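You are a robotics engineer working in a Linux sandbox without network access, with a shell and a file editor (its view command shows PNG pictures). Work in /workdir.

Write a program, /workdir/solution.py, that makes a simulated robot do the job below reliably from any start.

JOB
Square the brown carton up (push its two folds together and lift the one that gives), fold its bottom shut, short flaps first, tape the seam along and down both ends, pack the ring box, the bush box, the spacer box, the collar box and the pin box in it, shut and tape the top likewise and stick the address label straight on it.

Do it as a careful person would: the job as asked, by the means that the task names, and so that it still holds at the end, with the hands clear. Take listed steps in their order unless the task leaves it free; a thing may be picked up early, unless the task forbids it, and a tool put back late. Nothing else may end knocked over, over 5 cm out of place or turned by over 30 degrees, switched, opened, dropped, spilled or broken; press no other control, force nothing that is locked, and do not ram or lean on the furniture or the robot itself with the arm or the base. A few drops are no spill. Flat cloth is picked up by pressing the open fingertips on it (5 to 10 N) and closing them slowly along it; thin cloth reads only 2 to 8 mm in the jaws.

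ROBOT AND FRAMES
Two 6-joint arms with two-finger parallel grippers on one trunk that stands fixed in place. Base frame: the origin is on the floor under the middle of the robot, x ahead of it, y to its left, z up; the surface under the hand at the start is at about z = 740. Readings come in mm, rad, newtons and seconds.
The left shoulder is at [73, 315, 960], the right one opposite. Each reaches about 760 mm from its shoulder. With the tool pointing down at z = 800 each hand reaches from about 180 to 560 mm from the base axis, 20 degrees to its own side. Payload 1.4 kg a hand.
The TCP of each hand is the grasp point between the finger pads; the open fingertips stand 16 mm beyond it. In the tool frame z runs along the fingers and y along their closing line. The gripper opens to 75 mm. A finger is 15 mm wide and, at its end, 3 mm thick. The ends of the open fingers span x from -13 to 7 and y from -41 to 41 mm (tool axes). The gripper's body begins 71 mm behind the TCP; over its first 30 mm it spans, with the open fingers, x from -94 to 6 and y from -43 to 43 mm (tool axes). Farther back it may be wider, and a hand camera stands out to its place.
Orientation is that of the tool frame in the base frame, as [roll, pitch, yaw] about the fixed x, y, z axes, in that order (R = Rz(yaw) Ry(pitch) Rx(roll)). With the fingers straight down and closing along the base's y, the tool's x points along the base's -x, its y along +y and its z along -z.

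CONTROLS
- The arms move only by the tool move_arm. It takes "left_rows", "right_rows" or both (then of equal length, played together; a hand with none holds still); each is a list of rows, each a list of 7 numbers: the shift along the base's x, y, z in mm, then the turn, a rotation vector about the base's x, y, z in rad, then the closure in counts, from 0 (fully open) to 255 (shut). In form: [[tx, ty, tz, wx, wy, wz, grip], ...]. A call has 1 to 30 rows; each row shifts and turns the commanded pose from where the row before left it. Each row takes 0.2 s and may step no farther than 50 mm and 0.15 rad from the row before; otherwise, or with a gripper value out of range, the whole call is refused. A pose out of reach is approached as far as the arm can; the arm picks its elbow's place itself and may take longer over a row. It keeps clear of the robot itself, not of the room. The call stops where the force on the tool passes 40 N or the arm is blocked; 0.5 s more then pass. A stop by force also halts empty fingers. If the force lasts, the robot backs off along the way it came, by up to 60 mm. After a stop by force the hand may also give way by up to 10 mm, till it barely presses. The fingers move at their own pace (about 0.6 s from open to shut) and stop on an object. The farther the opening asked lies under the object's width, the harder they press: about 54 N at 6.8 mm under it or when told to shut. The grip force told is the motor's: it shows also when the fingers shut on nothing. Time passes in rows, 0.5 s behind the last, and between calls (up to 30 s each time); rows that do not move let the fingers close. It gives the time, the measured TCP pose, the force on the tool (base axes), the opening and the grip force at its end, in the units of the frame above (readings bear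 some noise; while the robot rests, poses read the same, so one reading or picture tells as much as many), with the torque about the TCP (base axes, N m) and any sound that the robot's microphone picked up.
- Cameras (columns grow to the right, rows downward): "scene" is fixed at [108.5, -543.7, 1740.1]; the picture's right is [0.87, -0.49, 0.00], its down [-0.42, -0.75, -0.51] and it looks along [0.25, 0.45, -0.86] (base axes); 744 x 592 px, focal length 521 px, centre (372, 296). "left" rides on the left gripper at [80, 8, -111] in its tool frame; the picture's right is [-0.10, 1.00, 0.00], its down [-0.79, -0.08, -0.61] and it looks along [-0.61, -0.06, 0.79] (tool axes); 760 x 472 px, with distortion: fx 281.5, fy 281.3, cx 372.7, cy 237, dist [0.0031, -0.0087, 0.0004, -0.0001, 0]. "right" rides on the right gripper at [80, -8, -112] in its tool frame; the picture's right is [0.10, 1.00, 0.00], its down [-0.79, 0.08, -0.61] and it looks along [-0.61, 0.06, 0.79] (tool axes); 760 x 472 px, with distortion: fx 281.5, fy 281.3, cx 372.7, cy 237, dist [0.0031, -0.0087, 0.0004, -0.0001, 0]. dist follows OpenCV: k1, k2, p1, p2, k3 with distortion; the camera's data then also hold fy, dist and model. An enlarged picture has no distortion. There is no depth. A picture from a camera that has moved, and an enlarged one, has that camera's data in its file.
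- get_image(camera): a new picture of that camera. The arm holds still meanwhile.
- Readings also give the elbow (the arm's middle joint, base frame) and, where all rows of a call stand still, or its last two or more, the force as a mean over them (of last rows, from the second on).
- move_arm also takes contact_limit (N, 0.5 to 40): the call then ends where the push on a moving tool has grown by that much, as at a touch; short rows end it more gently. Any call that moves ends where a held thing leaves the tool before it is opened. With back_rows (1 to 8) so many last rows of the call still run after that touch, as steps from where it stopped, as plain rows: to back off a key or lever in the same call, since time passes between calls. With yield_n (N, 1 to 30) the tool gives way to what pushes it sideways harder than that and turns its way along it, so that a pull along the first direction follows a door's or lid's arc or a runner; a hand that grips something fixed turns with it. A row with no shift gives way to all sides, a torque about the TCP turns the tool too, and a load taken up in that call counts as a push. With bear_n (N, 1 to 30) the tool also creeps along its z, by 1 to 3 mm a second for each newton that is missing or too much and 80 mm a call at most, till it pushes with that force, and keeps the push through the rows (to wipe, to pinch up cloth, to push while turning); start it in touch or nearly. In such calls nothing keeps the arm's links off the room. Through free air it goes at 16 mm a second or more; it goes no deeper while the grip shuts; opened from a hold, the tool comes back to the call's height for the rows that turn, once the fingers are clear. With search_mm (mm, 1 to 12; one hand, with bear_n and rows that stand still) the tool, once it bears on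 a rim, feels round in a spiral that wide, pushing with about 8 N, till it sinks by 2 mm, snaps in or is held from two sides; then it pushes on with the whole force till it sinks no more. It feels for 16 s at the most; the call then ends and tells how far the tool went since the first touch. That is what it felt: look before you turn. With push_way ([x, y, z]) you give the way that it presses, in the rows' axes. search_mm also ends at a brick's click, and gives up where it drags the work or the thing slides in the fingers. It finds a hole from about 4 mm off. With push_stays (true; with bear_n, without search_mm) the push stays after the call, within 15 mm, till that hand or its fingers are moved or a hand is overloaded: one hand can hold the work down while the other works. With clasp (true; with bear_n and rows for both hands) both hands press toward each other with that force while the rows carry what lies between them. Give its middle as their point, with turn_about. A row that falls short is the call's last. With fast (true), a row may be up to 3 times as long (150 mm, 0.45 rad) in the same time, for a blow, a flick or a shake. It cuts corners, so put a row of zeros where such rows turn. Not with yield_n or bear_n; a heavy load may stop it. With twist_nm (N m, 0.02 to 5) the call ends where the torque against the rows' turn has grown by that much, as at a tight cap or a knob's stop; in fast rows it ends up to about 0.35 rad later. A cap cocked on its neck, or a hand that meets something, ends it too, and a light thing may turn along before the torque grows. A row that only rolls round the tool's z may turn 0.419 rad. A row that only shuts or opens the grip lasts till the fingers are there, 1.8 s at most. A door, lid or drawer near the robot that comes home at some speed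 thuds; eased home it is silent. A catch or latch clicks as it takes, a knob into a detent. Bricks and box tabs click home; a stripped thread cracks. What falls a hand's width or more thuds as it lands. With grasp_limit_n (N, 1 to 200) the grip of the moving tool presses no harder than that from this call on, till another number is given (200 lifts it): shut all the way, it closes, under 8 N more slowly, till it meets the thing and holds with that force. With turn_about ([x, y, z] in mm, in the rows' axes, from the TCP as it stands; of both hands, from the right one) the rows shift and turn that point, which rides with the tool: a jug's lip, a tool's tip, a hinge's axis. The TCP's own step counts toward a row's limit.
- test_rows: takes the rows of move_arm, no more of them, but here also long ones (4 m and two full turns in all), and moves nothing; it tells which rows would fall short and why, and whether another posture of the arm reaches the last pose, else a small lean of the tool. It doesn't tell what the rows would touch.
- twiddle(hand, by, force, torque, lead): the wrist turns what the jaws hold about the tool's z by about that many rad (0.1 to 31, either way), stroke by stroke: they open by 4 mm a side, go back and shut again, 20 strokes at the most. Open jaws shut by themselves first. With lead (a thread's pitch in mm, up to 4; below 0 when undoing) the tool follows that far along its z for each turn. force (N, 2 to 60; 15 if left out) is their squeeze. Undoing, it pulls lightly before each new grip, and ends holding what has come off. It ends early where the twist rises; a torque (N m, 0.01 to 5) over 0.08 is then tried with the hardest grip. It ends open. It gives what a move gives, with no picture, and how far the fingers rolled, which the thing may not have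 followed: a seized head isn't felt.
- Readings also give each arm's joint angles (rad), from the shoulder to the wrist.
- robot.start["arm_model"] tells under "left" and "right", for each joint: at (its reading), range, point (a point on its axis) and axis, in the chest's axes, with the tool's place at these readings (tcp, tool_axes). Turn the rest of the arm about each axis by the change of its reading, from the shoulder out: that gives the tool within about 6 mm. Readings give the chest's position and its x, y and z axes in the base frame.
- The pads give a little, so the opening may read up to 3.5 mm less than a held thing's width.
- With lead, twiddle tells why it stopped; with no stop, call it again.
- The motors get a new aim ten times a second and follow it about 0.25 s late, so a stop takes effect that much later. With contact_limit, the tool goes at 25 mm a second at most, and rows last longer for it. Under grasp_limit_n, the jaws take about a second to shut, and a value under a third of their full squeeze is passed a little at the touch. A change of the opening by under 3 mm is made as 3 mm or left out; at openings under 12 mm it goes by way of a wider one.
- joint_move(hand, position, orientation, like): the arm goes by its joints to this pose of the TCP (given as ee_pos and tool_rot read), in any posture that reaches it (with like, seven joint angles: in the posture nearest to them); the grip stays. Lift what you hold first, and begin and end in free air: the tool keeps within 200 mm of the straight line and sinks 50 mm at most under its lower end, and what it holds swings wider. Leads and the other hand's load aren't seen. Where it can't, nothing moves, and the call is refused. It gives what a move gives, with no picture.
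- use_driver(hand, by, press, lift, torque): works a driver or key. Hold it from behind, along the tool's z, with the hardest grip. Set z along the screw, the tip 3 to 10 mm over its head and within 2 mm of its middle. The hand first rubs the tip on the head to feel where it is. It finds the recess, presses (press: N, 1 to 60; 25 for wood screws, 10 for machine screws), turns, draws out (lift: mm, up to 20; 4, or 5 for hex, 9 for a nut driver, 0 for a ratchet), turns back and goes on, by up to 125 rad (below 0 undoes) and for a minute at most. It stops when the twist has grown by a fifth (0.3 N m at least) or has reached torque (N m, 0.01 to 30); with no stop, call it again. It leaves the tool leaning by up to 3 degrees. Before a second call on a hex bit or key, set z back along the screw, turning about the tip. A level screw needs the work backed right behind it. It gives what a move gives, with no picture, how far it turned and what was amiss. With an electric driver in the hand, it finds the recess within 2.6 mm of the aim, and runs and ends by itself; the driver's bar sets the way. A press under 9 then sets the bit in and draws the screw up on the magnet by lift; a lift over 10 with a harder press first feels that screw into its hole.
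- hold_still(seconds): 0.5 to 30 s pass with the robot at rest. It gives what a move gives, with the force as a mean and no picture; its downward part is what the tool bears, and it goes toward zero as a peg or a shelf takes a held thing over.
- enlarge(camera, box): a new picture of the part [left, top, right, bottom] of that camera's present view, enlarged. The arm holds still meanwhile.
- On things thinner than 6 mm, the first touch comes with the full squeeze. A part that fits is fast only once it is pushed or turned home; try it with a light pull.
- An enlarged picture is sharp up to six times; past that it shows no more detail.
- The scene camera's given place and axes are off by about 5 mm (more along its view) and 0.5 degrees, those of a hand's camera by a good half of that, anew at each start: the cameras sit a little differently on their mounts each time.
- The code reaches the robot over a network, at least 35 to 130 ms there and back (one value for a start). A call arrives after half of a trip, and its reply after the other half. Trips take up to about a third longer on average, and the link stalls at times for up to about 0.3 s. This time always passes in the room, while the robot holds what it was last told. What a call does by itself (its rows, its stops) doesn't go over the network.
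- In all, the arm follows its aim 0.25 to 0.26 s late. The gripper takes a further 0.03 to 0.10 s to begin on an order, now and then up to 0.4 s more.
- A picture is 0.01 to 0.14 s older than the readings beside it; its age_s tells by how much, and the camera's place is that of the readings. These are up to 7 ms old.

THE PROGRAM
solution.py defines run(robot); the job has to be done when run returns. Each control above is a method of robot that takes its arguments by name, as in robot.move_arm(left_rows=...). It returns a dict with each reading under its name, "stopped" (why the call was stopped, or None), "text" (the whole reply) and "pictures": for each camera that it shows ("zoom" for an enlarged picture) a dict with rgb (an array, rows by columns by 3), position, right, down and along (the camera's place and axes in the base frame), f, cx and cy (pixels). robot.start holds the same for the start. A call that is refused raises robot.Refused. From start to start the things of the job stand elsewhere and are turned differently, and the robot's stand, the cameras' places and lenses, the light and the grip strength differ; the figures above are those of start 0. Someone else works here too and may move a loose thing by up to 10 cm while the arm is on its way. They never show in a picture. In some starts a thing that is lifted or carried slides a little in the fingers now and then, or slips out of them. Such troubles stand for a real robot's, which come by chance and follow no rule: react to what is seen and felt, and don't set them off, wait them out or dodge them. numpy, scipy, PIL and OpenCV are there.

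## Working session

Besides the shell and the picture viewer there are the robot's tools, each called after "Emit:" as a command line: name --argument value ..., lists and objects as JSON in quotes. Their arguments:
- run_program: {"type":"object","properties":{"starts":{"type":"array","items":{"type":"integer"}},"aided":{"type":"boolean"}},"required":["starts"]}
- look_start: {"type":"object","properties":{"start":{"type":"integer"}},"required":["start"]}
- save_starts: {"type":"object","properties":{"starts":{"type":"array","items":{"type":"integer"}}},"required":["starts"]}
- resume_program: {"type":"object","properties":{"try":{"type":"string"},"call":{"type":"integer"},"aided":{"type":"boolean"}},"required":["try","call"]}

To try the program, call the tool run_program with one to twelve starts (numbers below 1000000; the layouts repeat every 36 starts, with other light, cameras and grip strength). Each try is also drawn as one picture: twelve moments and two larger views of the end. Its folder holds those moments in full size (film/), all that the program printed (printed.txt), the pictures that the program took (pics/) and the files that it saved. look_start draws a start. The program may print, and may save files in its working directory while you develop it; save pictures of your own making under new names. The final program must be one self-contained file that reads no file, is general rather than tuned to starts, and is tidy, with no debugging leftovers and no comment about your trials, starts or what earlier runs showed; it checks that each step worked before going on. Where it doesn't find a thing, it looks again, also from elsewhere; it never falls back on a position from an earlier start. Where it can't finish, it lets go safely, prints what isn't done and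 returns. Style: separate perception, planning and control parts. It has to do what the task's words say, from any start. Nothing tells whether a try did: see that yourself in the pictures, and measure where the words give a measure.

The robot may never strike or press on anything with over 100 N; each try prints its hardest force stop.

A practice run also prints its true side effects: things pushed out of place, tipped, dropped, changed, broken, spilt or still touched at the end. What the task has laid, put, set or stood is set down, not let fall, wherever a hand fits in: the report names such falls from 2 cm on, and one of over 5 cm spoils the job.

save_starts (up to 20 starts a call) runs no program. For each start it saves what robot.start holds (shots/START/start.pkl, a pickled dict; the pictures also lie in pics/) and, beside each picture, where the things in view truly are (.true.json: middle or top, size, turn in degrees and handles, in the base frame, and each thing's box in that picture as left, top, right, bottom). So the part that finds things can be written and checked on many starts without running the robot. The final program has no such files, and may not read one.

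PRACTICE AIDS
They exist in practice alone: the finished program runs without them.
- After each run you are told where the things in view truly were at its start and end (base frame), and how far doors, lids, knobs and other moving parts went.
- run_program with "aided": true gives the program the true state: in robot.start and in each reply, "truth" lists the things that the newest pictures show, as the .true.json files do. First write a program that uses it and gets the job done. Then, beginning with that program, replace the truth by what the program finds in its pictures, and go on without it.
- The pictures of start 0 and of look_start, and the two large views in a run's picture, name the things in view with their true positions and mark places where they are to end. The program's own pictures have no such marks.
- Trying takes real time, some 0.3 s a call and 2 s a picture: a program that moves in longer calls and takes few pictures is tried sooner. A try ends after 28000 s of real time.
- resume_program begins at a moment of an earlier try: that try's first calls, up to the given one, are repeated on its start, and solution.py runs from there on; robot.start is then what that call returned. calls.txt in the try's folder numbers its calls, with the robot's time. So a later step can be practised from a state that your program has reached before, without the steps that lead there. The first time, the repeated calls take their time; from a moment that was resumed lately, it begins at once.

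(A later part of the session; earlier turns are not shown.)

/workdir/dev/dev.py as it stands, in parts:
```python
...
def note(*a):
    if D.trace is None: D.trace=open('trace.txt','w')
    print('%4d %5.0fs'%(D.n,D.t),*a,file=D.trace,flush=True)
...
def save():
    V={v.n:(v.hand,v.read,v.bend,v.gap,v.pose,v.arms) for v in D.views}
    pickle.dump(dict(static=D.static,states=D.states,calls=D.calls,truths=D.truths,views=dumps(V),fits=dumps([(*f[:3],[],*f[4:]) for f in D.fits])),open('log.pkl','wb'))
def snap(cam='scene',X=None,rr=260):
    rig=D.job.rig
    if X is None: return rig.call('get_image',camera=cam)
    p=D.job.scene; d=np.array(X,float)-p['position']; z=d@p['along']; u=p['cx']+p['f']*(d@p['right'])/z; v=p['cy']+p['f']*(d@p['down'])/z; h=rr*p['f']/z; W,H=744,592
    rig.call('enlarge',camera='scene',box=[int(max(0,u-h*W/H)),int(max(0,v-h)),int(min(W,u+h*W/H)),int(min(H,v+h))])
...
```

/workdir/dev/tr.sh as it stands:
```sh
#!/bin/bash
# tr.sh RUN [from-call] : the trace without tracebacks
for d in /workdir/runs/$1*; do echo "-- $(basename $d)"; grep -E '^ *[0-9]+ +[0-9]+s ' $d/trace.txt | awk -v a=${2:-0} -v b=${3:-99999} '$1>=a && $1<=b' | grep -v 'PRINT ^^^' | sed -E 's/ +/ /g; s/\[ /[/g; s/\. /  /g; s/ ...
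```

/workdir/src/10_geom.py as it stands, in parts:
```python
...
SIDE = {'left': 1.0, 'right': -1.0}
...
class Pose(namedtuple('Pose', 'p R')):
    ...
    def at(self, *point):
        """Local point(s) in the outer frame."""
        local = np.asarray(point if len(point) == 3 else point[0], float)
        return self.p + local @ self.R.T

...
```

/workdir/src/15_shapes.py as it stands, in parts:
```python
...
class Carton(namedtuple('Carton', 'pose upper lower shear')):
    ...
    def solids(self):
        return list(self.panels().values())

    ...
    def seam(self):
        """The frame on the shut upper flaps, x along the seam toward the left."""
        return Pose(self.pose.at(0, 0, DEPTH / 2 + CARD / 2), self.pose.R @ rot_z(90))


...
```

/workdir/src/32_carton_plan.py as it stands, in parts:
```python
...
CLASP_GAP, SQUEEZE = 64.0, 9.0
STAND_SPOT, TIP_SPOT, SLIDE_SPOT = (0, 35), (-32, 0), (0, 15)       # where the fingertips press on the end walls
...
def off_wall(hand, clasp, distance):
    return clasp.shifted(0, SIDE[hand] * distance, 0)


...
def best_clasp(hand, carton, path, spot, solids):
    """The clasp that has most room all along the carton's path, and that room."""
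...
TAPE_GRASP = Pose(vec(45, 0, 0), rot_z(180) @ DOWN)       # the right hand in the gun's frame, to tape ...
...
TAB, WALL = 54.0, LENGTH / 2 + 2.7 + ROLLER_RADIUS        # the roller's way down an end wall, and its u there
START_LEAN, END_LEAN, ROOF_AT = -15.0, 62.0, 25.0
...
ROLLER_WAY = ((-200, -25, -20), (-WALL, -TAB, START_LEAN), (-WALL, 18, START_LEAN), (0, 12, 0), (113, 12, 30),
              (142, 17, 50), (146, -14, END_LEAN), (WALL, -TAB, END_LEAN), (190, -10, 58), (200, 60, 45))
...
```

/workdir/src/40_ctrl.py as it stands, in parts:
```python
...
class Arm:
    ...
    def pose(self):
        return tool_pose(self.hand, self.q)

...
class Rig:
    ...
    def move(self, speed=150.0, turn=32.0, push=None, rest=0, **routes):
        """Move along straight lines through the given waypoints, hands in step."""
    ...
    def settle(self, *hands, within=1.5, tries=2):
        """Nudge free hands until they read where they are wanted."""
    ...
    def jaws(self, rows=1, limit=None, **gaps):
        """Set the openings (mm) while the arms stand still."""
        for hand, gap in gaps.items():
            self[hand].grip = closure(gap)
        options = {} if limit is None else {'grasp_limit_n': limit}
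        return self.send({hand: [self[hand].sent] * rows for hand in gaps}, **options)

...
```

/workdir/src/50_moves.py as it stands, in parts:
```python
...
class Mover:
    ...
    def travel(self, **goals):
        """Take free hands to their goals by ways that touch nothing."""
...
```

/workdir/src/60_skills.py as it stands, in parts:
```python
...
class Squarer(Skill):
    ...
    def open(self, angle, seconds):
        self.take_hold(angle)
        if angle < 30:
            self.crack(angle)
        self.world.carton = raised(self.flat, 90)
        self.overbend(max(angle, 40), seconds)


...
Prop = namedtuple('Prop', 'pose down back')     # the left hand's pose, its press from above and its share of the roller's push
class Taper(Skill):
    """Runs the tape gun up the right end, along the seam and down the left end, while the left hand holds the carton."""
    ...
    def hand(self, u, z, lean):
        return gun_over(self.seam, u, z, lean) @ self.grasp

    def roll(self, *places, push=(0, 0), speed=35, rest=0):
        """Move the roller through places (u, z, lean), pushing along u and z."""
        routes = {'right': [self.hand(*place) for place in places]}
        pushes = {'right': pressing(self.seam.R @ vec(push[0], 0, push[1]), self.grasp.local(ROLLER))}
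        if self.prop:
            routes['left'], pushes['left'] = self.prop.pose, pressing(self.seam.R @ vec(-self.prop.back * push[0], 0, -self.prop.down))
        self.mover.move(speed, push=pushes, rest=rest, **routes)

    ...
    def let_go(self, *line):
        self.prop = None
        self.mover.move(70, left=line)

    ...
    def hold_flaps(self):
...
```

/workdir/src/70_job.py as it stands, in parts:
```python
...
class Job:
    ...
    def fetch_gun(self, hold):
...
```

```bash
cd /workdir && dev/tr.sh 075_start1 258 330 | cut -c1-200; echo; dev/tr.sh 074_start1 258 340 | cut -c1-200 | head -70; sed -n '/^# tape/,$p' src/32_carton_plan.py | head -5; grep -n "GRASP\|ROLLER\|def gun_" src/*.py | head -40
```

```text
-- 075_start1
 258 0s == 4 tape the bottom
 263 461s red tape gun [407.7 -425.9 769 ] -88 err [3.7 3.5 0 ] 2.2 tilt 0
 263 461s > pick right lean 0 gap 50 [407.7 -425.9 769 ]/-88 4.0 [425.5 -525.4 769 ]
 270 474s gap 21.8
 270 474s > hold_flaps
 279 492s > first_end
 280 494s roll (-160, -54.0, -15.0) [-158.5 0.3 -59.4]
 283 498s roll (-134.7, -54.0, -15.0) [2.4 0 ] [-134.4 1.5 -57.2]
 284 499s roll (-134.7, -54.0, -15.0) [4.5 0 ] [-134.4 0.2 -56.5]
 285 500s roll (-134.7, -54.0, -15.0) [7 0.] [-105.7 -0.5 -55.4]
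 286 503s roll (-134.7, -10, -15.0) (7.0, 0) [-102.4 5.1 -16.7]
 287 506s roll (-98, 20, -15.0) [-100.9 -1.2 18.1]
 287 506s > along_seam
 288 507s ! heard: rip
 288 507s roll (-100, 12, -12) [0 -2.4] [-98.7 0.4 9.3]
 289 508s roll (-100, 12, -12) [0 -4.5] [-99.9 0.8 9.1]
 290 509s roll (-100, 12, -12) [0 -7.] [-99.1 0.2 9 ]
 291 512s ! heard: rip
 291 512s roll (-50, 12, -10) (0.5, -7.0) [-55.2 -1.1 8.5]
 294 525s ! heard: rip, rip, rip, rip
 295 527s ! heard: rip
 295 527s roll (113, 12, 30) (0.5, -7.0) [114.3 0.7 8.7]
 295 527s > second_end
 296 532s roll (146, -14, 62.0) [146.5 -1.4 -16.4]
 300 544s test every row is in reach
 301 546s roll (138, -14, 62.0) [138.4 -0.7 -14.9]
 302 547s roll (134.7, -14, 62.0) [-2.4 0 ] [133.3 -0.1 -15.6]
 303 548s roll (134.7, -14, 62.0) [-4.5 0 ] [129.7 0.8 -14.8]
 304 549s ! heard: rip
 304 549s roll (134.7, -14, 62.0) [-7 0.] [127.9 2.4 -15.3]
 305 551s ! heard: rip
 305 551s roll (134.7, -54.0, 62.0) (-7.0, 0) [126.7 6.1 -57.3]
 306 552s roll (140.7, -54.0, 62.0) [136.5 5.2 -56.7]
 309 564s ! heard: snap
 309 564s roll (200, 60, 45) [202.2 -2.3 58.6]
 309 564s > put right lean 0 gap 50 [410 -420 769.]/-90
 321 584s carton [463.1 -99.7 45.9] z 878 up 1.00 shear 1.2 l=87 r=91 n=79 f=90 fit 0.94 moved [-19.9 21.3 -0.7] err [1.1 2.9 2 ] | bb=90 fb=90 lb=96 rb=94 ft=1 lt=1 bw=89 lw=91 rw=91 1.0s
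 321 584s PRINT tape the bottom: the tape does not hold the flaps
 321 584s > recover

-- 074_start1
 258 448s red tape gun [408.1 -425.4 769 ] -89 err [3.6 3.8 0 ] 1.9 tilt 0
 258 448s > pick right lean 0 gap 50 [408.1 -425.4 769 ]/-89 4.0 [425.4 -525 769 ]
 265 463s gap 21.8
 265 463s > hold_flaps
 274 481s > first_end
 275 483s roll (-160, -54.0, -15.0) [-159.2 1.8 -60.5]
 278 487s roll (-134.7, -54.0, -15.0) [2.4 0 ] [-133.7 0.2 -54.5]
 279 489s roll (-134.7, -54.0, -15.0) [4.2 0 ] [-133.9 -2.2 -56.5]
 280 490s roll (-134.7, -54.0, -15.0) [6 0.] [-132.7 -2.2 -56.8]
 281 492s ! heard: rip
 281 492s roll (-134.7, -10, -15.0) (6.0, 0) [-122.9 4.9 -18.9]
 282 494s roll (-98, 20, -15.0) [-99.1 0.6 16.1]
 282 494s > along_seam
 283 496s ! heard: rip
 283 496s roll (-100, 12, -12) [0 -2.4] [-98.8 -0.2 8.8]
 284 497s roll (-100, 12, -12) [0 -4.2] [-98.7 -0.3 8.8]
 285 498s roll (-100, 12, -12) [0 -6.] [-99.9 -0 8.1]
 286 501s ! heard: rip
 286 501s roll (-50, 12, -10) (0.5, -6.0) [-53.8 0.2 7.9]
 289 515s ! heard: rip, rip, rip, rip
 290 516s roll (113, 12, 30) (0.5, -6.0) [115.9 0.8 8.7]
 290 516s > second_end
 291 521s roll (146, -14, 62.0) [147.4 -0.4 -17.9]
 296 537s roll (138, -14, 62.0) [139.5 -1.2 -15.3]
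 297 538s roll (134.7, -14, 62.0) [-2.4 0 ] [133 0.6 -15.6]
 298 539s roll (134.7, -14, 62.0) [-4.2 0 ] [133.1 1.2 -16.5]
 299 540s ! heard: rip
 299 540s roll (134.7, -14, 62.0) [-6 0.] [128.5 2.9 -16.2]
 300 542s ! heard: rip
 300 542s roll (134.7, -54.0, 62.0) (-6.0, 0) [129.3 2.4 -54 ]
 301 544s !! stopped stopped in row 3 (left hand): the arm was blocked (hand on something outside); the commanded pose is now the measured one ('left', array([-0.6, -0.1, 2.1]), array([2.7, -4.6, 10.8
 301 544s PRINT tape the bottom: stopped in row 3 (left hand): the arm was blocked (hand on something outside); the commanded pose is now the measured one
 301 544s > recover
src/15_shapes.py:240:GUN_ROLL, ROLLER, ROLLER_RADIUS = vec(131, 26, 0), vec(235, -33, 0), 12.0
src/15_shapes.py:244:def gun_solids(gun):
src/15_shapes.py:247:            drum(gun, ROLLER, ROLLER_RADIUS, 28), block(gun, (65, -32, -29), (230, 0, -25)),
src/32_carton_plan.py:181:TAPE_GRASP = Pose(vec(45, 0, 0), rot_z(180) @ DOWN)       # the right hand in the gun's frame, to tape ...
src/32_carton_plan.py:182:CARRY_GRASP = Pose(vec(10, 0, 0), DOWN)                   # ... and to lay the gun somewhere else
src/32_carton_plan.py:183:TAB, WALL = 54.0, LENGTH / 2 + 2.7 + ROLLER_RADIUS        # the roller's way down an end wall, and its u there
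src/32_carton_plan.py:185:ROLLER_PUSH, EMPTY_PROP, FULL_PROP = 7.0, 16.0, 8.0       # newtons; the empty carton has to be held down harder
src/32_carton_plan.py:186:ROLLER_WAY = ((-200, -25, -20), (-WALL, -TAB, START_LEAN), (-WALL, 18, START_LEAN), (0, 12, 0), (113, 12, 30),
src/32_carton_plan.py:190:def gun_over(seam, u, z, lean):
src/32_carton_plan.py:193:    return seam @ placed((u, 0, z), np.column_stack([x, y, np.cross(x, y)]), ROLLER)
src/32_carton_plan.py:202:    return Body('right', solve_arm('right', gun_over(seam, u, z, lean) @ TAPE_GRASP)[0], 20, gun_solids(TAPE_GRASP.inverse()))
src/32_carton_plan.py:207:    return [strained('right', gun_over(seam, *place) @ TAPE_GRASP, -push * seam.R[:, 0], TAPE_GRASP.local(ROLLER))
src/32_carton_plan.py:208:            for place, push in zip((ROLLER_WAY[6], ROLLER_WAY[6], ROLLER_WAY[7], ROLLER_WAY[7]), (0, ROLLER_PUSH, ROLLER_PUSH, 0))]
src/32_carton_plan.py:216:    solids = [solid for place in ROLLER_WAY[6:8] for solid in body_solids(taping_body(seam, *place))]
src/32_carton_plan.py:231:           | sweep(on_tool=body_points(taping_body(seam, *ROLLER_WAY[0])), right=[gun_over(seam, *place) @ TAPE_GRASP for place in ROLLER_WAY]))
src/34_table_plan.py:104:def gun_grasp(hold):
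src/34_table_plan.py:108:def gun_sweep(gun):
src/34_table_plan.py:109:    return sweep(gun_solids(gun), hand_points(50), right=[(gun @ hold).backed(height) for hold in (TAPE_GRASP, CARRY_GRASP)
src/34_table_plan.py:150:    needed = sweep(gun_solids(gun), hand_points(50), right=[(gun @ CARRY_GRASP).backed(height) for height in (0, HOVER)]).points
src/60_skills.py:245:        self.seam, self.grasp, self.prop_force = self.world.carton.seam, TAPE_GRASP, prop_force
src/60_skills.py:250:        return self.seam.local((self.rig['right'].pose @ self.grasp.inverse()).at(ROLLER))
src/60_skills.py:258:        pushes = {'right': pressing(self.seam.R @ vec(push[0], 0, push[1]), self.grasp.local(ROLLER))}
src/60_skills.py:270:            self.roll(place, push=share * ROLLER_PUSH * vec(*way), rest=1)
src/60_skills.py:283:        self.mover.travel(right=self.hand(*ROLLER_WAY[0]), left=away)
src/60_skills.py:288:        self.roll((-WALL, -10, START_LEAN), push=(ROLLER_PUSH, 0))
src/60_skills.py:307:        self.roll((-40, 12, -10), push=(0.5, -ROLLER_PUSH))
src/60_skills.py:311:        self.roll((0, 12, 0), (60, 12, 15), (113, 12, 30), push=(0.5, -ROLLER_PUSH), speed=45)
src/60_skills.py:325:        self.roll((WALL, -TAB, END_LEAN), push=(-ROLLER_PUSH, 0))
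src/60_skills.py:329:        self.roll(*ROLLER_WAY[-2:], speed=80)
src/70_job.py:105:                if hold is CARRY_GRASP:
src/70_job.py:116:        self.fetch_gun(CARRY_GRASP)
src/70_job.py:212:        self.fetch_gun(TAPE_GRASP)
```

```bash
cd /workdir && cat src/40_ctrl.py; ls runs/076_start1/pics | head -40
```

```text
# =============================================================================
# Control: soft arms with friction
# =============================================================================

JOINT_READINGS = [0, 1, 3, 4, 5, 6]
JOINT_DRAG = vec(0.33, 0.27, 0.35, 0.50, 0.72, 0.75)      # degrees that friction holds a joint back ...
DRAG_BY_LOAD = vec(0.09, 0.095, 0.09, 0.33, 0.33, 0.33)   # ... and more for each N m that it bears
JOINT_SAG = vec(0.05, -0.08, -0.28, 0.1, 0, 0)
JOINT_FLEX = vec(0.05, 0.055, 0.03, 0.21, 0.3, 0.3)       # degrees for each N m that the readings do not show
BACKLASH = vec(0.18, 0.05, 0.05, 0.04, 0.11, 0.06)
LINK_WEIGHTS = ((11.8, (0, 0, 132)), (9.8, (130, 0, 50)), (4.4, (70, 0, 40)), (3.9, (30, 0, 0)), (7.4, (-40, 0, -80)))
ROW_TIME, ROW_SHIFT, ROW_TURN, CALL_ROWS = 0.2, 48.0, 8.3, 30
OPEN, SHUT, FULL_GAP = 0, 255, 75.0


def closure(gap):
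    return int(round(np.clip(SHUT * (1 - gap / FULL_GAP), OPEN, SHUT)))


def row_between(start, end):
    return np.r_[end.p - start.p, to_rotvec(end.R @ start.R.T)]


def weight_torques(hand, q):
    """What the arm's own weight asks of the shoulder, elbow and wrist."""
    links = arm_links(hand, q)
    way = links[0].R[:, 0] * cos(q[1]) + links[0].R[:, 2] * sin(q[1])
    torques = np.zeros(6)
    for j in range(3):
        torques[j + 1] = -sum(weight * (link.at(middle) - links[j].p) @ way
                              for link, (weight, middle) in list(zip(links, LINK_WEIGHTS))[j:]) / 1000
    return torques


class Arm:
    """One arm's state: where it is wanted, what was sent and what it reads."""

    def __init__(self, hand, reply):
        self.hand = hand
        self.fault = np.zeros(12)       # true less read: joint angles, the camera's place and its turn
        self.lead = np.zeros(6)         # added to the command to overcome friction
        self.torque = np.zeros(6)       # what the joints are asked to exert on the world
        self.load = None                # weight and its middle (tool frame) of what is carried
        self.carried = []               # its shape (tool frame)
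        self.grip = OPEN
        self.take(reply)
        self.forget_command()

    def take(self, reply):
        self.read = np.degrees(np.array(reply[self.hand + '_joint angles'])[JOINT_READINGS])
        self.opening = float(reply[self.hand + '_finger_gap'])
        self.force = np.array(reply[self.hand + '_force'], float)

    def forget_command(self):
        """Take the arm's present place as its command, as after a stop."""
        self.lead, self.torque = np.zeros(6), np.zeros(6)
        self.aim = self.pose
        self.sent, self.homed = tool_pose(self.hand, self.read), False

    def correct(self, fault):
        """Take on newly learnt faults; the arm stays where it is."""
        self.aim = tool_pose(self.hand, solve_arm(self.hand, self.aim)[0] + fault[:6] - self.fault[:6])
        self.fault = fault

    def bend(self, q):
        return -JOINT_FLEX * (weight_torques(self.hand, q) + self.torque) - BACKLASH * np.clip(self.lead / 0.3, -1, 1)

    @property
    def q(self):
        return self.read + self.fault[:6] + self.bend(self.read)

    @property
    def pose(self):
        return tool_pose(self.hand, self.q)

    @property
    def body(self):
        return Body(self.hand, solve_arm(self.hand, self.aim)[0], self.opening, self.carried)

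    @property
    def miss(self):
        """Joint angles still missing to the aim."""
        return solve_arm(self.hand, self.aim)[0] - self.q

    def drag(self, q):
        return JOINT_DRAG + DRAG_BY_LOAD * np.abs(weight_torques(self.hand, q) + self.torque)

    def command(self, q):
        q = q - self.fault[:6] - self.bend(q) + JOINT_SAG + self.lead + np.degrees(self.torque / JOINT_STIFFNESS)
        return tool_pose(self.hand, np.clip(q, LIMITS[:, 0] + 0.3, LIMITS[:, 1] - 0.3))

    def commands(self, path, push):
        """Poses to send so that the tool truly follows path while exerting push(pose)."""
        before = solve_arm(self.hand, self.aim)[0]
        before -= np.clip(self.miss, -0.6, 0.6)
        torque, out = self.torque, []
        for i, pose in enumerate(path):
            q = solve_arm(self.hand, pose)[0]
            asked = push(pose) if push else np.zeros(6)
            if self.load:
                asked = asked + wrench(pose, self.load[0] * UP, self.load[1])
            share = min(1.0, (i + 1) / min(3, len(path)))
            self.torque = torque + share * (joint_torques(self.hand, q, asked) - torque)
            drag = 0.95 * self.drag(q)
            self.lead = np.clip(self.lead + 5 * (q - before), -drag, drag)
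            out.append(self.command(q))
            before = q
        self.aim = path[-1]
        return out

    def nudges(self):
        """Poses to send that ease each joint up to its aim."""
        q, miss = solve_arm(self.hand, self.aim)[0], self.miss
        drag, way = self.drag(q), np.sign(miss)
        short = way * self.lead > 0.7 * drag
        lead = np.where(short, self.lead + 0.9 * miss, 0.85 * drag * way)
        lead = np.clip(np.where(np.abs(miss) > 0.15, lead, self.lead), -3.5, 3.5)
        start, out = self.lead, []
        for share in (0.55, 0.8, 0.93, 1.0):
            self.lead = start + share * (lead - start)
            out.append(self.command(q))
        return out


def timed(routes, speed, turn_speed):
    """Sample the hands' routes (equally many waypoints each) once a row, easing in and out."""
    count = len(next(iter(routes.values())))
    spans = []
    for i in range(count - 1):
        gaps = [route[i].gap(route[i + 1]) for route in routes.values()]
        spans.append(max(1e-6, max(max(d / speed, a / turn_speed) for d, a in gaps)))
    marks = np.r_[0, np.cumsum(spans)]
    rows = int(math.ceil(marks[-1] / ROW_TIME + 1.2))
    weights = np.ones(rows)
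    weights[0], weights[-1] = 0.6, 0.3
    if rows > 3:
        weights[-2] = 0.7
    places = np.interp(np.cumsum(weights) / weights.sum() * marks[-1], marks, np.arange(count))
    paths = {}
    for hand, route in routes.items():
        index = np.minimum(places.astype(int), count - 2)
        paths[hand] = [route[i].toward(route[i + 1], s - i) for i, s in zip(index, places)]
    return paths


class Rig:
    """Both arms and the cameras."""

    def __init__(self, robot):
        self.robot = robot
        self.arms = {hand: Arm(hand, robot.start) for hand in SIDE}
        self.stopped, self.heard = None, ''

    def __getitem__(self, hand):
        return self.arms[hand]

    def call(self, name, **arguments):
        reply = getattr(self.robot, name)(**arguments)
        if 'left_joint angles' in reply:
            for arm in self.arms.values():
                arm.take(reply)
        text = reply.get('text') or ''
        self.heard += ''.join(line for line in text.split('\n') if line.startswith('heard'))
        self.stopped = reply.get('stopped') or ('out of reach' if 'out of reach' in text else None)
        return reply

    def send(self, commands, **options):
        """Play the commanded poses; too long steps are split. False if the robot stopped early."""
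        rows, self.heard = {hand: [] for hand in commands}, ''
        for step in zip(*commands.values()):
            gaps = [self[hand].sent.gap(pose) for hand, pose in zip(commands, step)]
            parts = max(1, int(math.ceil(max(max(d / ROW_SHIFT, a / ROW_TURN) for d, a in gaps))))
            for hand, pose in zip(commands, step):
                arm = self[hand]
                rows[hand] += [(row_between(arm.sent, pose) / parts).tolist() + [arm.grip]] * parts
                arm.sent = pose
        total = len(next(iter(rows.values())))
        for first in range(0, total, CALL_ROWS):
            self.call('move_arm', **{hand + '_rows': part[first:first + CALL_ROWS] for hand, part in rows.items()},
                      **options)
            if self.stopped:
                for arm in self.arms.values():
                    arm.forget_command()
                return False
        return True

    def allows(self, **postures):
        """Whether the robot would let itself be sent through these postures, hands in step."""
        rows = {}
        for hand, way in postures.items():
            arm = self[hand]
            poses = [arm.sent] + [tool_pose(hand, q - arm.fault[:6]) for q in way]
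            rows[hand + '_rows'] = [row_between(a, b).tolist() + [arm.grip] for a, b in zip(poses, poses[1:])]
        return 'every row is in reach' in self.call('test_rows', **rows)['text']

    def move(self, speed=150.0, turn=32.0, push=None, rest=0, **routes):
        """Move along straight lines through the given waypoints, hands in step."""
        routes = {hand: [route] if isinstance(route, Pose) else list(route) for hand, route in routes.items()}
        longest = max(len(route) for route in routes.values())
        routes = {hand: [self[hand].aim] + route + route[-1:] * (longest - len(route))
                  for hand, route in routes.items()}
        paths = timed(routes, speed, turn)
        return self.send({hand: self[hand].commands(path + path[-1:] * rest, (push or {}).get(hand))
                          for hand, path in paths.items()})

    def swing(self, speed=210.0, turn=42.0, **ways):
        """Move through the given postures along straight lines in joint space."""
        routes = {}
        for hand, way in ways.items():
            way = np.array([self[hand].body.q] + list(way))
            marks = np.cumsum([0] + [joint_span(a, b) + 1e-6 for a, b in zip(way, way[1:])])
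            places = np.linspace(0, marks[-1], 41)[1:]
            postures = np.column_stack([np.interp(places, marks, angles) for angles in way.T])
            routes[hand] = [tool_pose(hand, q) for q in postures]
        return self.move(speed, turn, **routes)

    def settle(self, *hands, within=1.5, tries=2):
        """Nudge free hands until they read where they are wanted."""
        for _ in range(tries):
            gaps = {hand: self[hand].aim.gap(self[hand].pose) for hand in hands}
            commands = {hand: self[hand].nudges() for hand, (distance, angle) in gaps.items()
                        if distance > within or angle > within / 2}
            if not commands or not self.send(commands):
                break

    def jaws(self, rows=1, limit=None, **gaps):
        """Set the openings (mm) while the arms stand still."""
        for hand, gap in gaps.items():
            self[hand].grip = closure(gap)
        options = {} if limit is None else {'grasp_limit_n': limit}
        return self.send({hand: [self[hand].sent] * rows for hand in gaps}, **options)

    def look(self, *hands):
        """The views of the hands' cameras once the arms have come to rest."""
        self.send({hand: [self[hand].sent] for hand in hands})
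        views = []
        for hand in hands:
            arm = self[hand]
            picture = self.call('get_image', camera=hand)['pictures'][hand]
            view = View(hand, picture, arm.read, arm.bend(arm.read), arm.opening)
            view.pose = camera_pose(view, arm.fault)
            views.append(view)
        return views

    def home(self, hand):
        """Make a small move by the joints, after which the robot's command is known exactly."""
        arm = self[hand]
        q = np.clip(arm.read - vec(0, 0, 0, 2, 0, 0), LIMITS[:, 0] + 5, LIMITS[:, 1] - 5)
        sent = tool_pose(hand, q)
        try:
            self.call('joint_move', hand=hand, position=[float(v) for v in sent.p],
                      orientation=[float(v) for v in Rotation.from_matrix(sent.R).as_euler('xyz')],
                      like=[float(v) for v in np.radians(np.insert(q, 2, 0.0))])
        except self.robot.Refused:
            return
        arm.forget_command()
        if not self.stopped:
            arm.sent, arm.homed = sent, True
301_right.json
301_right.png
306_right.json
306_right.png
311_right.json
311_right.png
317_right.json
317_right.png
334_right.json
334_right.png
```

```bash
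cd /workdir && ls runs/076_start1 runs/076_start1/film runs/075_start1/film; sed -n 236,248p src/15_shapes.py; sed -n 176,235p src/32_carton_plan.py; tail -30 runs/076_start1/calls.txt | cut -c1-160
```

```text
runs/075_start1/film:
00_438s.png
01_461s.png
02_461s.png
03_486s.png
04_486s.png
05_512s.png
06_512s.png
07_540s.png
08_540s.png
09_570s.png
10_570s.png
11_587s.png

runs/076_start1:
calls.txt
film
film.png
log.pkl
pics
printed.txt
solution.py
trace.txt

runs/076_start1/film:
00_448s.png
01_475s.png
02_475s.png
03_505s.png
04_532s.png
05_532s.png
06_560s.png
07_560s.png
08_592s.png
09_623s.png
10_623s.png
11_624s.png
def feeder_solids(label):
    return [block(label, (-35, -60, -75), (86, 60, 0)), block(label, (-57, -38, -1), (57, 38, 1))]


GUN_ROLL, ROLLER, ROLLER_RADIUS = vec(131, 26, 0), vec(235, -33, 0), 12.0
GUN_HEIGHT, GUN_WEIGHT, GUN_MIDDLE = 29.0, 4.0, vec(100, 15, 0)


def gun_solids(gun):
    """The tape gun; its frame lies amid the handle, x toward the head, y toward the roll."""
    return [block(gun, (-60, -10, -18), (65, 10, 18)), drum(gun, GUN_ROLL, 54, 27),
            drum(gun, ROLLER, ROLLER_RADIUS, 28), block(gun, (65, -32, -29), (230, 0, -25)),
            block(gun, (180, -30, -25), (226, -5, 25))]
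                    for hand in SIDE})


# ----------------------------------------------------------------------------- tape and label

TAPE_GRASP = Pose(vec(45, 0, 0), rot_z(180) @ DOWN)       # the right hand in the gun's frame, to tape ...
CARRY_GRASP = Pose(vec(10, 0, 0), DOWN)                   # ... and to lay the gun somewhere else
TAB, WALL = 54.0, LENGTH / 2 + 2.7 + ROLLER_RADIUS        # the roller's way down an end wall, and its u there
START_LEAN, END_LEAN, ROOF_AT = -15.0, 62.0, 25.0
ROLLER_PUSH, EMPTY_PROP, FULL_PROP = 7.0, 16.0, 8.0       # newtons; the empty carton has to be held down harder
ROLLER_WAY = ((-200, -25, -20), (-WALL, -TAB, START_LEAN), (-WALL, 18, START_LEAN), (0, 12, 0), (113, 12, 30),
              (142, 17, 50), (146, -14, END_LEAN), (WALL, -TAB, END_LEAN), (190, -10, 58), (200, 60, 45))


def gun_over(seam, u, z, lean):
    """The gun with its roller at (u, z) in the seam's frame and its handle leaning toward +u."""
    x, y = vec(-sin(lean), 0, -cos(lean)), vec(-cos(lean), 0, sin(lean))
    return seam @ placed((u, 0, z), np.column_stack([x, y, np.cross(x, y)]), ROLLER)


def roof_pose(seam, u, z):
    """The open left hand astride the seam."""
    return seam @ placed((ROOF_AT + u, 0, z), axes((-sin(48), 0, -cos(48)), (1, 0, 0)), (3, 0, 16))


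def taping_body(seam, u, z, lean):
    return Body('right', solve_arm('right', gun_over(seam, u, z, lean) @ TAPE_GRASP)[0], 20, gun_solids(TAPE_GRASP.inverse()))


def second_end_postures(seam):
    """The postures that the right arm is sent to while the gun runs down the left end."""
    return [strained('right', gun_over(seam, *place) @ TAPE_GRASP, -push * seam.R[:, 0], TAPE_GRASP.local(ROLLER))
            for place, push in zip((ROLLER_WAY[6], ROLLER_WAY[6], ROLLER_WAY[7], ROLLER_WAY[7]), (0, ROLLER_PUSH, ROLLER_PUSH, 0))]


def best_prop(seam, force):
    """Where the left fingertips can hold the carton down while the gun runs down the left end, and the room there.

    The robot keeps the arms apart as they are sent, so the strained postures count too."""
    on_tool = hand_points(10)
    solids = [solid for place in ROLLER_WAY[6:8] for solid in body_solids(taping_body(seam, *place))]
    sent = [solid for q in second_end_postures(seam) for solid in arm_solids('right', q, 20)]
    options = [(lean / 6 + abs(w) * force / 60, placed(seam.at(u, w, 0), rot_z(yaw) @ rot_y(-lean) @ DOWN @ rot_z(spin), TIP))
               for u, w, (yaw, spin), lean in product((20, 70), (-60, -30, 0), ((-95, -45), (-85, 45), (-60, 45), (-20, -45)), (35, 45))]

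    def room(pose):
        least = min(2.5 * margin('left', [pose, pose.shifted(0, 0, 25)]), clearance(arm_points('left', solve_arm('left', pose)[0], on_tool), solids))
        return min(least, clearance(arm_points('left', strained('left', pose, -force * UP, TIP), on_tool), sent) - 10) if least > 0 else least

    return best_of(options, room, 28)


def taping_sweep(carton, prop):
    seam = carton.seam
    out = (sweep(carton.solids(), hand_points(72), left=[roof_pose(seam, 0, z) for z in (0, 90)])
           | sweep(on_tool=body_points(taping_body(seam, *ROLLER_WAY[0])), right=[gun_over(seam, *place) @ TAPE_GRASP for place in ROLLER_WAY]))
    return out._replace(spare=min(out.spare, best_prop(seam, prop)[1])) if out.spare > 0 else out


def label_frame(carton):
312 549.7 s move_arm
313 551.7 s move_arm
314 553.3 s move_arm
315 554.5 s move_arm
316 556.6 s move_arm
317 558.0 s move_arm
318 559.2 s move_arm
319 560.4 s move_arm
320 563.3 s move_arm
321 565.1 s move_arm
322 569.5 s move_arm
323 576.1 s move_arm
324 577.3 s move_arm
325 582.0 s move_arm
326 583.4 s move_arm
327 584.8 s move_arm
328 591.6 s move_arm
329 596.0 s move_arm
330 596.0 s test_rows
331 598.0 s move_arm
332 599.2 s move_arm
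333 600.4 s move_arm
334 601.7 s move_arm
335 603.7 s move_arm
336 604.9 s move_arm
337 606.6 s move_arm
338 613.3 s move_arm
339 616.3 s move_arm
340 622.8 s move_arm
341 623.6 s joint_move
```

```bash
cd /workdir && cat src/24_things.py; sed -n 95,217p src/34_table_plan.py
```

```text
# =============================================================================
# Perception: the things on the table
# =============================================================================

BOXES = {'ring box': ('blue', (72, 54, 40)), 'bush box': ('yellow', (70, 48, 34)), 'spacer box': ('green', (66, 46, 30)),
         'collar box': ('white', (64, 50, 32)), 'pin box': ('red', (70, 40, 28))}
BENCH = (vec(190, -660), vec(760, 660))        # where things are looked for


def found(views, pattern, build, yaws, region, hiders=(), least=0.6):
    """The place (x, y, yaw) of a thing that shows as a pattern of colours and has the edges of build(place)."""
    best = (0, None)
    for score, start in best_matches(views, pattern, *region, yaws):
        if score > max(least, best[0] - 1) and clearance(build(start)[0].pose.p[None], hiders) > 4:
            place = fit_edges(views, build, start, (10, 10, 10), hiders)
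            support, count = edge_support(views, build(place), hiders)
            best = max(best, ((score + support) * (support > 0.4 and count > 12), place), key=lambda option: option[0])
    return best[1]


def find_flat(views, region=BENCH):
    """The carton as it lies flat."""
    middle = vec(0, -85, 0)
    pattern = [(TABLE + 10, 'card', 1.0, patch((-132, -200), (132, 200), 8)), (TABLE + 10, 'card', -1.0, frame_around(137, 205))]

    def frame(place):
        return flat_pose(*place) @ Pose(-middle, np.eye(3))

    place = found(views, pattern, lambda place: flat_solids(frame(place)), np.arange(-60, 61, 2.0), region)
    return None if place is None else find_carton(views, [raised(frame(place), FLAT)], {'shear': 0.5})[0]


def box_on_table(place, size):
    return Block(flat_pose(*place, TABLE + size[2] / 2), vec(*size) / 2)


def box_ends(half):
    """Points on the coloured ends of a box's top."""
    x, y, z = half
    end = patch((0.58 * x, 3 - y), (x - 3, y - 3), 3)
    return np.vstack([end, -end]) + z * UP


def find_box(views, name, region=BENCH, hiders=()):
    """The box as a block whose x is its longer level side."""
    colour, size = BOXES[name]
    x, y, top = size[0] / 2, size[1] / 2, TABLE + size[2]
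    pattern = [(top, colour, 0.8, box_ends((x, y, 0))), (top, colour, -0.5, frame_around(x, y)),
               (top, 'white', 0.35, patch((-0.4 * x, 6 - y), (0.4 * x, y - 6), 3))]
    place = found(views, pattern, lambda place: [box_on_table(place, size)], np.arange(0, 180, 7.5), region, hiders, 0.5)
    return None if place is None else box_on_table(place, size)


def find_gun(views, region=BENCH, yaws=np.arange(-180, 180, 4.0)):
    """The frame of the tape gun as it lies on its side."""
    top, hub = TABLE + GUN_HEIGHT + 26, vec(*GUN_ROLL[:2], 0)
    pattern = [(top, 'red', 0.4, ring(hub, 24, 24)), (top, 'tape', 0.3, ring(hub, 45, 36)),
               (top - 10, 'red', 0.4, patch((-54, -4), (54, 4)))]

    def build(place):
        gun = flat_pose(*place, TABLE + GUN_HEIGHT)
        return gun_solids(gun)[:2] + [drum(gun, GUN_ROLL, 36, 27)]

    place = found(views, pattern, build, yaws, region)
    return None if place is None else flat_pose(*place, TABLE + GUN_HEIGHT)


def find_label(views, region=BENCH):
    """The frame of the label on its feeder, x away from its free end."""
    sides = patch((-25, 44), (75, 54))
    pattern = [(LABEL_HEIGHT, 'white', 0.8, patch((-52, -34), (52, 34))),
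               (LABEL_HEIGHT, 'dark', 0.5, np.vstack([sides, sides * (1, -1, 1), patch((63, -50), (80, 50))]))]
    place = found(views, pattern, lambda place: [Block(flat_pose(*place, LABEL_HEIGHT), LABEL_HALF)],
                  np.arange(-90, 90, 4.0), region)
    return None if place is None else flat_pose(*place, LABEL_HEIGHT)


def table_edge(views, hiders, middle, way, length, reach):
    """The line (a point, and its yaw) near middle and about along way where the table's colour ends most clearly."""
    across = np.cross(UP, way)
    steps, offsets = np.arange(-length / 2, length / 2, 8.0), np.arange(-reach - 50, reach + 51, 2.0)
    points = middle + steps[:, None, None] * way + offsets[:, None] * across
    total, count = 0, 1.0
    for view in views:
        pixels = view.project(points)
        shown = view.shows(pixels) & ~hidden(view.pose.p, points, view.arms + hiders)
        tints, both = sample(view.tints, pixels) * (2, 2, 1), (shown[:, 4:] & shown[:, :-4])[..., None]
        total, count = total + both * np.clip(tints[:, 4:] - tints[:, :-4], -0.15, 0.15), count + both
    change, rows = total / count, np.arange(len(steps))[:, None]
    columns = np.flatnonzero(np.abs(offsets[2:-2]) <= reach)
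    options = []
    for turn in np.arange(-4, 4.1, 0.2):
        line = change[rows, columns + np.rint(steps * sin(turn) / 2).astype(int)[:, None]]
        parts = sum(np.linalg.norm(part.sum(axis=0), axis=-1) ** 0.5 for part in np.array_split(line, 6))
        options.append((parts.max(), offsets[2:-2][columns[parts.argmax()]], turn))
    _, offset, turn = max(options)
    return middle + offset * across, turn


def find_table(views, known):
    """The table's top as a thin block."""
    hiders = [solid._replace(half=solid.half + 8) for solid in known + STAND if isinstance(solid, Block)]
    front, yaw = table_edge(views, hiders, vec(240, 0, TABLE), vec(0, 1, 0), 1040, 140)
    frame = Pose(front, rot_z(yaw))
    left, right = (frame.local(table_edge(views, hiders, frame.at(190, y, 0), frame.R[:, 0], 340, 120)[0])[1]
                   for y in (600, -600))
    return block(frame, (0, right, -30), (900, left, 0))


def on_table(table, points):
    """How far within the table's edges the points lie."""
    return (table.half - np.abs(table.pose.local(points)))[..., :2].min(axis=-1)


def find_relief(views, sights, table, known):
    """Whatever else stands on the table: as high as no bare table and no feature is seen through it."""
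    corner, cell = vec(100, -760, TABLE), 8.0
    grid = level_grid(corner, (940, 760), TABLE, cell)
    suspect = (colour_at(views, grid, 'table') < 0.25) & (on_table(table, grid) > 12)
    for solid in known:
        suspect &= solid.distance(grid + (0, 0, solid.pose.p[2] - TABLE)) > 24
    standing = ndimage.binary_opening(suspect, np.ones((3, 3)))
    heights, (parts, count) = np.zeros(standing.shape), ndimage.label(standing)
    areas = np.bincount(parts[standing], minlength=count + 1)
    standing &= areas[parts] > 25
    bare = [cv2.erode(np.uint8(likeness(view.tints, 'table') * (view.tints[..., 2] < 0.12) > 0.7) & view.usable, np.ones((7, 7)))
            for view in views]
    for level in (12, 24, 40, 56, 72, 88, 104, 128, 160, 200, 250, 320):
        heights[standing] = level
        points = grid[standing] + level * UP
        standing[standing] = sum(sample(mask, view.project(points), cv2.INTER_NEAREST) * ~hidden(view.pose.p, points, view.arms)
                                 for view, mask in zip(views, bare)) < 2
        standing &= ((np.bincount(parts[standing], minlength=count + 1) > 0.6 * areas) | (areas > 400))[parts]
    eyes, points = sights
    line = (points + np.linspace(0.01, 0.6, 70)[:, None, None] * (eyes - points) - corner).reshape(-1, 3)
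    index = np.rint(line[:, :2] / cell).astype(int)
    inside = ((index >= 0) & (index < heights.shape)).all(axis=1)
    ceiling = np.full(heights.shape, np.inf)
    np.minimum.at(ceiling, tuple(index[inside].T), line[inside, 2])
    heights = np.minimum(heights, np.maximum(ndimage.grey_closing(ndimage.minimum_filter(ceiling, 3), 6) + cell, 12))
    return Relief(corner, cell, ndimage.grey_dilation(ndimage.grey_opening(heights, 3), footprint=ndimage.generate_binary_structure(2, 1)))
    if worth < 0:
        raise Trouble('no free place for the box')
    return pose


def upright_grasps(box):
    return [grasp for cost, grasp in box_grasps(box) if cost < 0.6]


def gun_grasp(hold):
    return Grasp('right', hold, hold, 20.0, 50.0)


def gun_sweep(gun):
    return sweep(gun_solids(gun), hand_points(50), right=[(gun @ hold).backed(height) for hold in (TAPE_GRASP, CARRY_GRASP)
                                                           for height in (0, HOVER + 15)])


def best_gun_rest(world, busy):
    """Where the gun can lie out of the way such that the hand can take it either way."""
    fixtures, boxes = world.fixtures(), list(world.boxes.values())
    options = [(abs(x - 340) / 60 + abs(y + 380) / 80 + abs(yaw + 82) / 10, flat_pose(x, y, yaw, TABLE + GUN_HEIGHT))
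               for x, y, yaw in product(range(230, 460, 20), range(-460, -290, 20), range(-110, -49, 10))]

    def room(gun):
        solids = gun_solids(gun)
        least = min(on_table(world.table, gun.at(np.array([(60, 0, 0), GUN_ROLL, (150, -20, 0)]))).min() - 15, clearance(busy, solids))
        if least < 0:
            return least - 20
        taken = gun_sweep(gun)
        return min(least, taken.room(fixtures), 25) - 2 * (clearance(taken.points, boxes) < 20)

    gun, worth = best_of(options, room, 25)
    if worth < -5:
        raise Trouble('no free place for the tape gun')
    return gun


def best_place(world, wanted, spans, carton, *works):
    """The place (x, y, yaw) near the wanted one where the carton stands on the table and each work(place) has room."""
    fixtures = world.fixtures()

    def room(place):
        low = np.vstack([panel.corners for panel in carton.moved(place).solids()])
        least = on_table(world.table, place + 0.8 * (low[low[:, 2] < TABLE + 5] - place)).min()
        for work in works:
            least = min(least, work(place).room(fixtures)) if least > -10 else least
        return least

    return best_of([(norm(np.multiply(step, (1, 1, 4))) / 12, np.add(wanted, step)) for step in product(*spans)], room, 22)[0]


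def place_clear_of(world, gun):
    """The nearest place for the carton that leaves room to lay the gun down."""
    carton, solids = world.carton, world.solids('carton')
    needed = sweep(gun_solids(gun), hand_points(50), right=[(gun @ CARRY_GRASP).backed(height) for height in (0, HOVER)]).points

    def room(place):
        least = clearance(needed, carton.moved(place).solids())
        if least < 0 or norm(place - carton.place) < 1:
            return least
        return min(least, carry_sweep(carton, slide_path(carton, place), SLIDE_SPOT, solids).room(solids))

    steps = product((-20, 0, 20), (0, 30, 50, 70, 90), (0, -10, -20))
    return best_of([(norm(step) / 12, carton.place + step) for step in steps], room, 18)[0]


def low_points(sweeps):
    """The sweeps' points near the table, thinned out."""
    points = np.vstack([step.points for step in sweeps])
    points = points[points[:, 2] < TABLE + 90]
    return points[np.unique(np.rint(points / 12), axis=0, return_index=True)[1]]


class Layout:
    """Where each step is done with the carton, and the space that the steps take."""

    def __init__(self, world):
        near = (range(-80, 61, 20), range(-75, 26, 25), (0,))
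        turned = (range(-60, 61, 20), range(-50, 51, 25), range(-12, 7, 6))
        fixtures, flat, lying = world.fixtures(), flat_frame(world.carton), raised(ORIGIN, 90)
        standing = lying.moved(lying.place, 90)
        closed = standing.bent(**SHUT_FLAPS)
        tipped = closed.moved(closed.place, 90)
        upright = tipped.moved(tipped.place, 90).inverted()
        full = upright.bent(**SHUT_FLAPS)
        taken = []

        def carried(carton, start, make_path, spot):
            return lambda place: carry_sweep(carton.moved(start), make_path(carton.moved(start), place), spot, fixtures)

        def choose(wanted, spans, carton, *works):
            place = best_place(world, wanted, spans, carton, *works)
            taken.extend(work(place) for work in works)
            return place

        def packing(place):
            return spreading_sweep(upright.moved(place)) | folding_sweep(upright.moved(place), -68)

        self.squaring = choose((410, 15, 0), near, lying, lambda place: squaring_sweep(flat_pose(*place)),
                               lambda place: sweep([flat_solids(frame)[0] for frame in drag_path(flat, flat_pose(*place), fixtures)[3:]]))
        self.folding = choose((400, 0, 0), near, standing, lambda place: folding_sweep(standing.moved(place)),
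                              carried(lying, self.squaring, tumble_path, STAND_SPOT))
        self.bottom = choose((425, -115, 48), turned, closed, lambda place: taping_sweep(closed.moved(place), EMPTY_PROP),
                             carried(closed, self.folding, slide_path, SLIDE_SPOT))
        self.tipping = choose((420, 0, 0), (near[0], near[1], (0, 12, 24)), tipped, carried(closed, self.bottom, tumble_path, TIP_SPOT))
        self.packing = choose((390, 0, 0), near, upright, packing, carried(tipped, self.tipping, tumble_path, TIP_SPOT))
        self.top = choose((440, -85, 36), turned, full, lambda place: taping_sweep(full.moved(place), FULL_PROP) | labelling_sweep(full.moved(place)),
                          carried(full, self.packing, slide_path, SLIDE_SPOT))
        self.open_carton = upright.moved(self.packing).bent(left=-66, right=-66)
        taken.append(sweep([flat_solids(frame)[0] for frame in drag_path(flat, flat_pose(*self.squaring), fixtures)]))
        self.gun_rest = best_gun_rest(world, low_points(taken))
        self.busy = low_points(taken + [gun_sweep(self.gun_rest)])
        self.verdicts = {}

    def misplaced(self, name, world):
        """Whether a box lies in the way, or where it could not be packed from."""
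        box = world.boxes[name]
        key = (name, *box.pose.p)
        if key not in self.verdicts:
            self.verdicts[key] = (box.distance(self.busy).min() < BERTH - 4
                                  or not best_packing(name, box, self.open_carton, world.fixtures())[0])
        return self.verdicts[key]
```

```bash
cd /workdir && python3 -c "
from PIL import Image
ims=[Image.open(f) for f in ['runs/076_start1/film/04_532s.png','runs/076_start1/film/06_560s.png','runs/075_start1/film/05_512s.png','runs/076_start1/film/08_592s.png']]
print([i.size for i in ims])
w,h=ims[0].size
S=Image.new('RGB',(2*w,2*h))
for k,i in enumerate(ims): S.paste(i,((k%2)*w,(k//2)*h))
S.save('view/a.png')
"; cat runs/076_start1/printed.txt | tail -20
```

```text
[(640, 400), (640, 400), (640, 400), (640, 400)]
tape the bottom: stopped in row 25 (right hand): the arm was blocked (hand on something outside); the commanded pose is now the measured one
line 2127, in recover
    self.rig.home(hand)
    ~~~~~~~~~~~~~^^^^^^
  File "solution.py", line 2032, in home
    self.call('joint_move', hand=hand, position=[float(v) for v in sent.p],
    ~~~~~~~~~^^^^^^^^^^^^^^^^^^^^^^^^^^^^^^^^^^^^^^^^^^^^^^^^^^^^^^^^^^^^^^
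              orientation=[float(v) for v in Rotation.from_matrix(sent.R).as_euler('xyz')],
              ^^^^^^^^^^^^^^^^^^^^^^^^^^^^^^^^^^^^^^^^^^^^^^^^^^^^^^^^^^^^^^^^^^^^^^^^^^^^^
              like=[float(v) for v in np.radians(np.insert(q, 2, 0.0))])
              ^^^^^^^^^^^^^^^^^^^^^^^^^^^^^^^^^^^^^^^^^^^^^^^^^^^^^^^^^^
  File "solution.py", line 3056, in g
    if after: after(s,r,*a,**k)
              ~~~~~^^^^^^^^^^^^
  File "solution.py", line 3068, in called
    if D.t-D.t0>CAP or D.troubles>MAXT: raise RuntimeError('dev cap')
                                        ^^^^^^^^^^^^^^^^^^^^^^^^^^^^^
RuntimeError: dev cap
```

View /workdir/view/a.png

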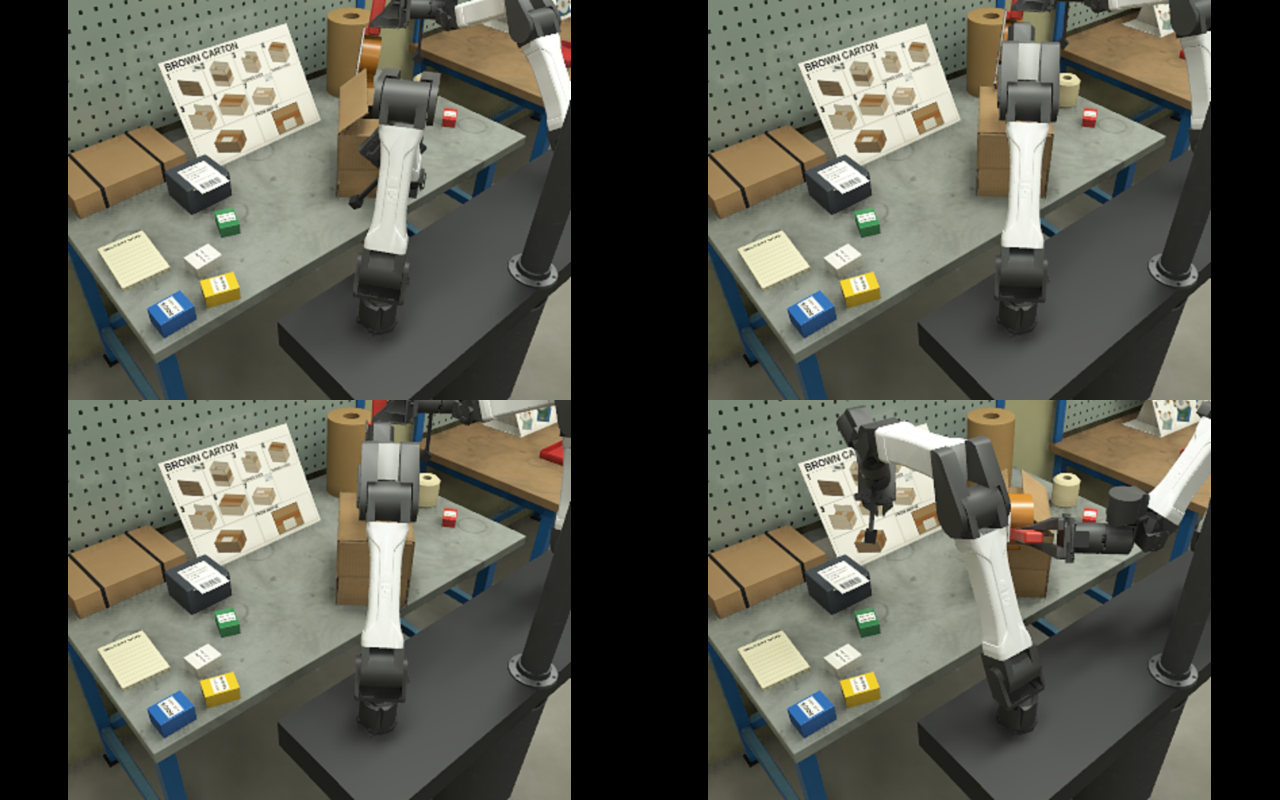

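```bash
cd /workdir && cat dev/m0.py dev/build.py | head -60; cat > dev/x3.py <<'EOF'
def extra(job):
    job.fetch_gun(TAPE_GRASP)
    s=Taper(job.mover,16); carton=s.world.carton
    clasp,_=best_clasp('left',carton,[carton.pose],SLIDE_SPOT,s.world.solids('carton'))
    away,close,on=(carton.pose@off_wall('left',clasp,d) for d in (28,7,0))
    s.rig.jaws(left=CLASP_GAP)
    s.mover.travel(right=s.hand(*ROLLER_WAY[0]),left=away)
    snap('right')
    s.mover.move(70,right=s.hand(-155,-75,START_LEAN),left=close)
    s.rig.settle(*SIDE)
    s.prop=Prop(on,0,0.9)
    heard=False
    for F in (7,11):
        for share in (.35,.65,1): s.roll((-WALL,-75,START_LEAN),push=(share*F,0),rest=1)
        s.roll((-WALL,-10,START_LEAN),push=(F,0)); heard='rip' in s.rig.heard
        snap('right'); snap(X=carton.seam.at(-130,0,-40),rr=120)
        if heard: break
        s.roll((-WALL-8,-10,START_LEAN)); s.roll((-WALL-12,-75,START_LEAN))
    note('RESULT open',F,heard)
    if not heard:
        s.let_go(away); s.hold_flaps(); s.prop=Prop(s.prop.pose,18,0)
        for share in (.35,.65,1): s.roll((-WALL,-75,START_LEAN),push=(share*6,0),rest=1)
        s.roll((-WALL,-10,START_LEAN),push=(6,0)); note('RESULT shut','rip' in s.rig.heard)
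        snap('right'); snap(X=carton.seam.at(-130,0,-40),rr=120)
    raise RuntimeError('end')
EOF
python3 dev/build.py 14 x3 076_start1 289
```

```text
MAXT=0
import sys,glob,pickle,base64
# build.py LAST [extra.py|-] [run_start call]
last=int(sys.argv[1]); res=''
if len(sys.argv)>3:
    d=glob.glob('/workdir/runs/%s'%sys.argv[3]); assert len(d)==1,d
    log=pickle.load(open(d[0]+'/log.pkl','rb')); res=base64.b64encode(pickle.dumps((log['static'],log['states'][int(sys.argv[4])]))).decode(); print(d[0],len(res))
src=''.join(open(f).read() for f in sorted(glob.glob('/workdir/src/*.py')))
src+='\nLAST=%d\nRESUME=%r\n'%(last,res)+open('/workdir/dev/dev.py').read()
if len(sys.argv)>2 and sys.argv[2]!='-':
    for e in sys.argv[2].split(','): src+=open('/workdir/dev/%s.py'%e).read()
open('/workdir/solution.py','w').write(src); compile(src,'solution.py','exec')
/workdir/runs/076_start1 105284
```

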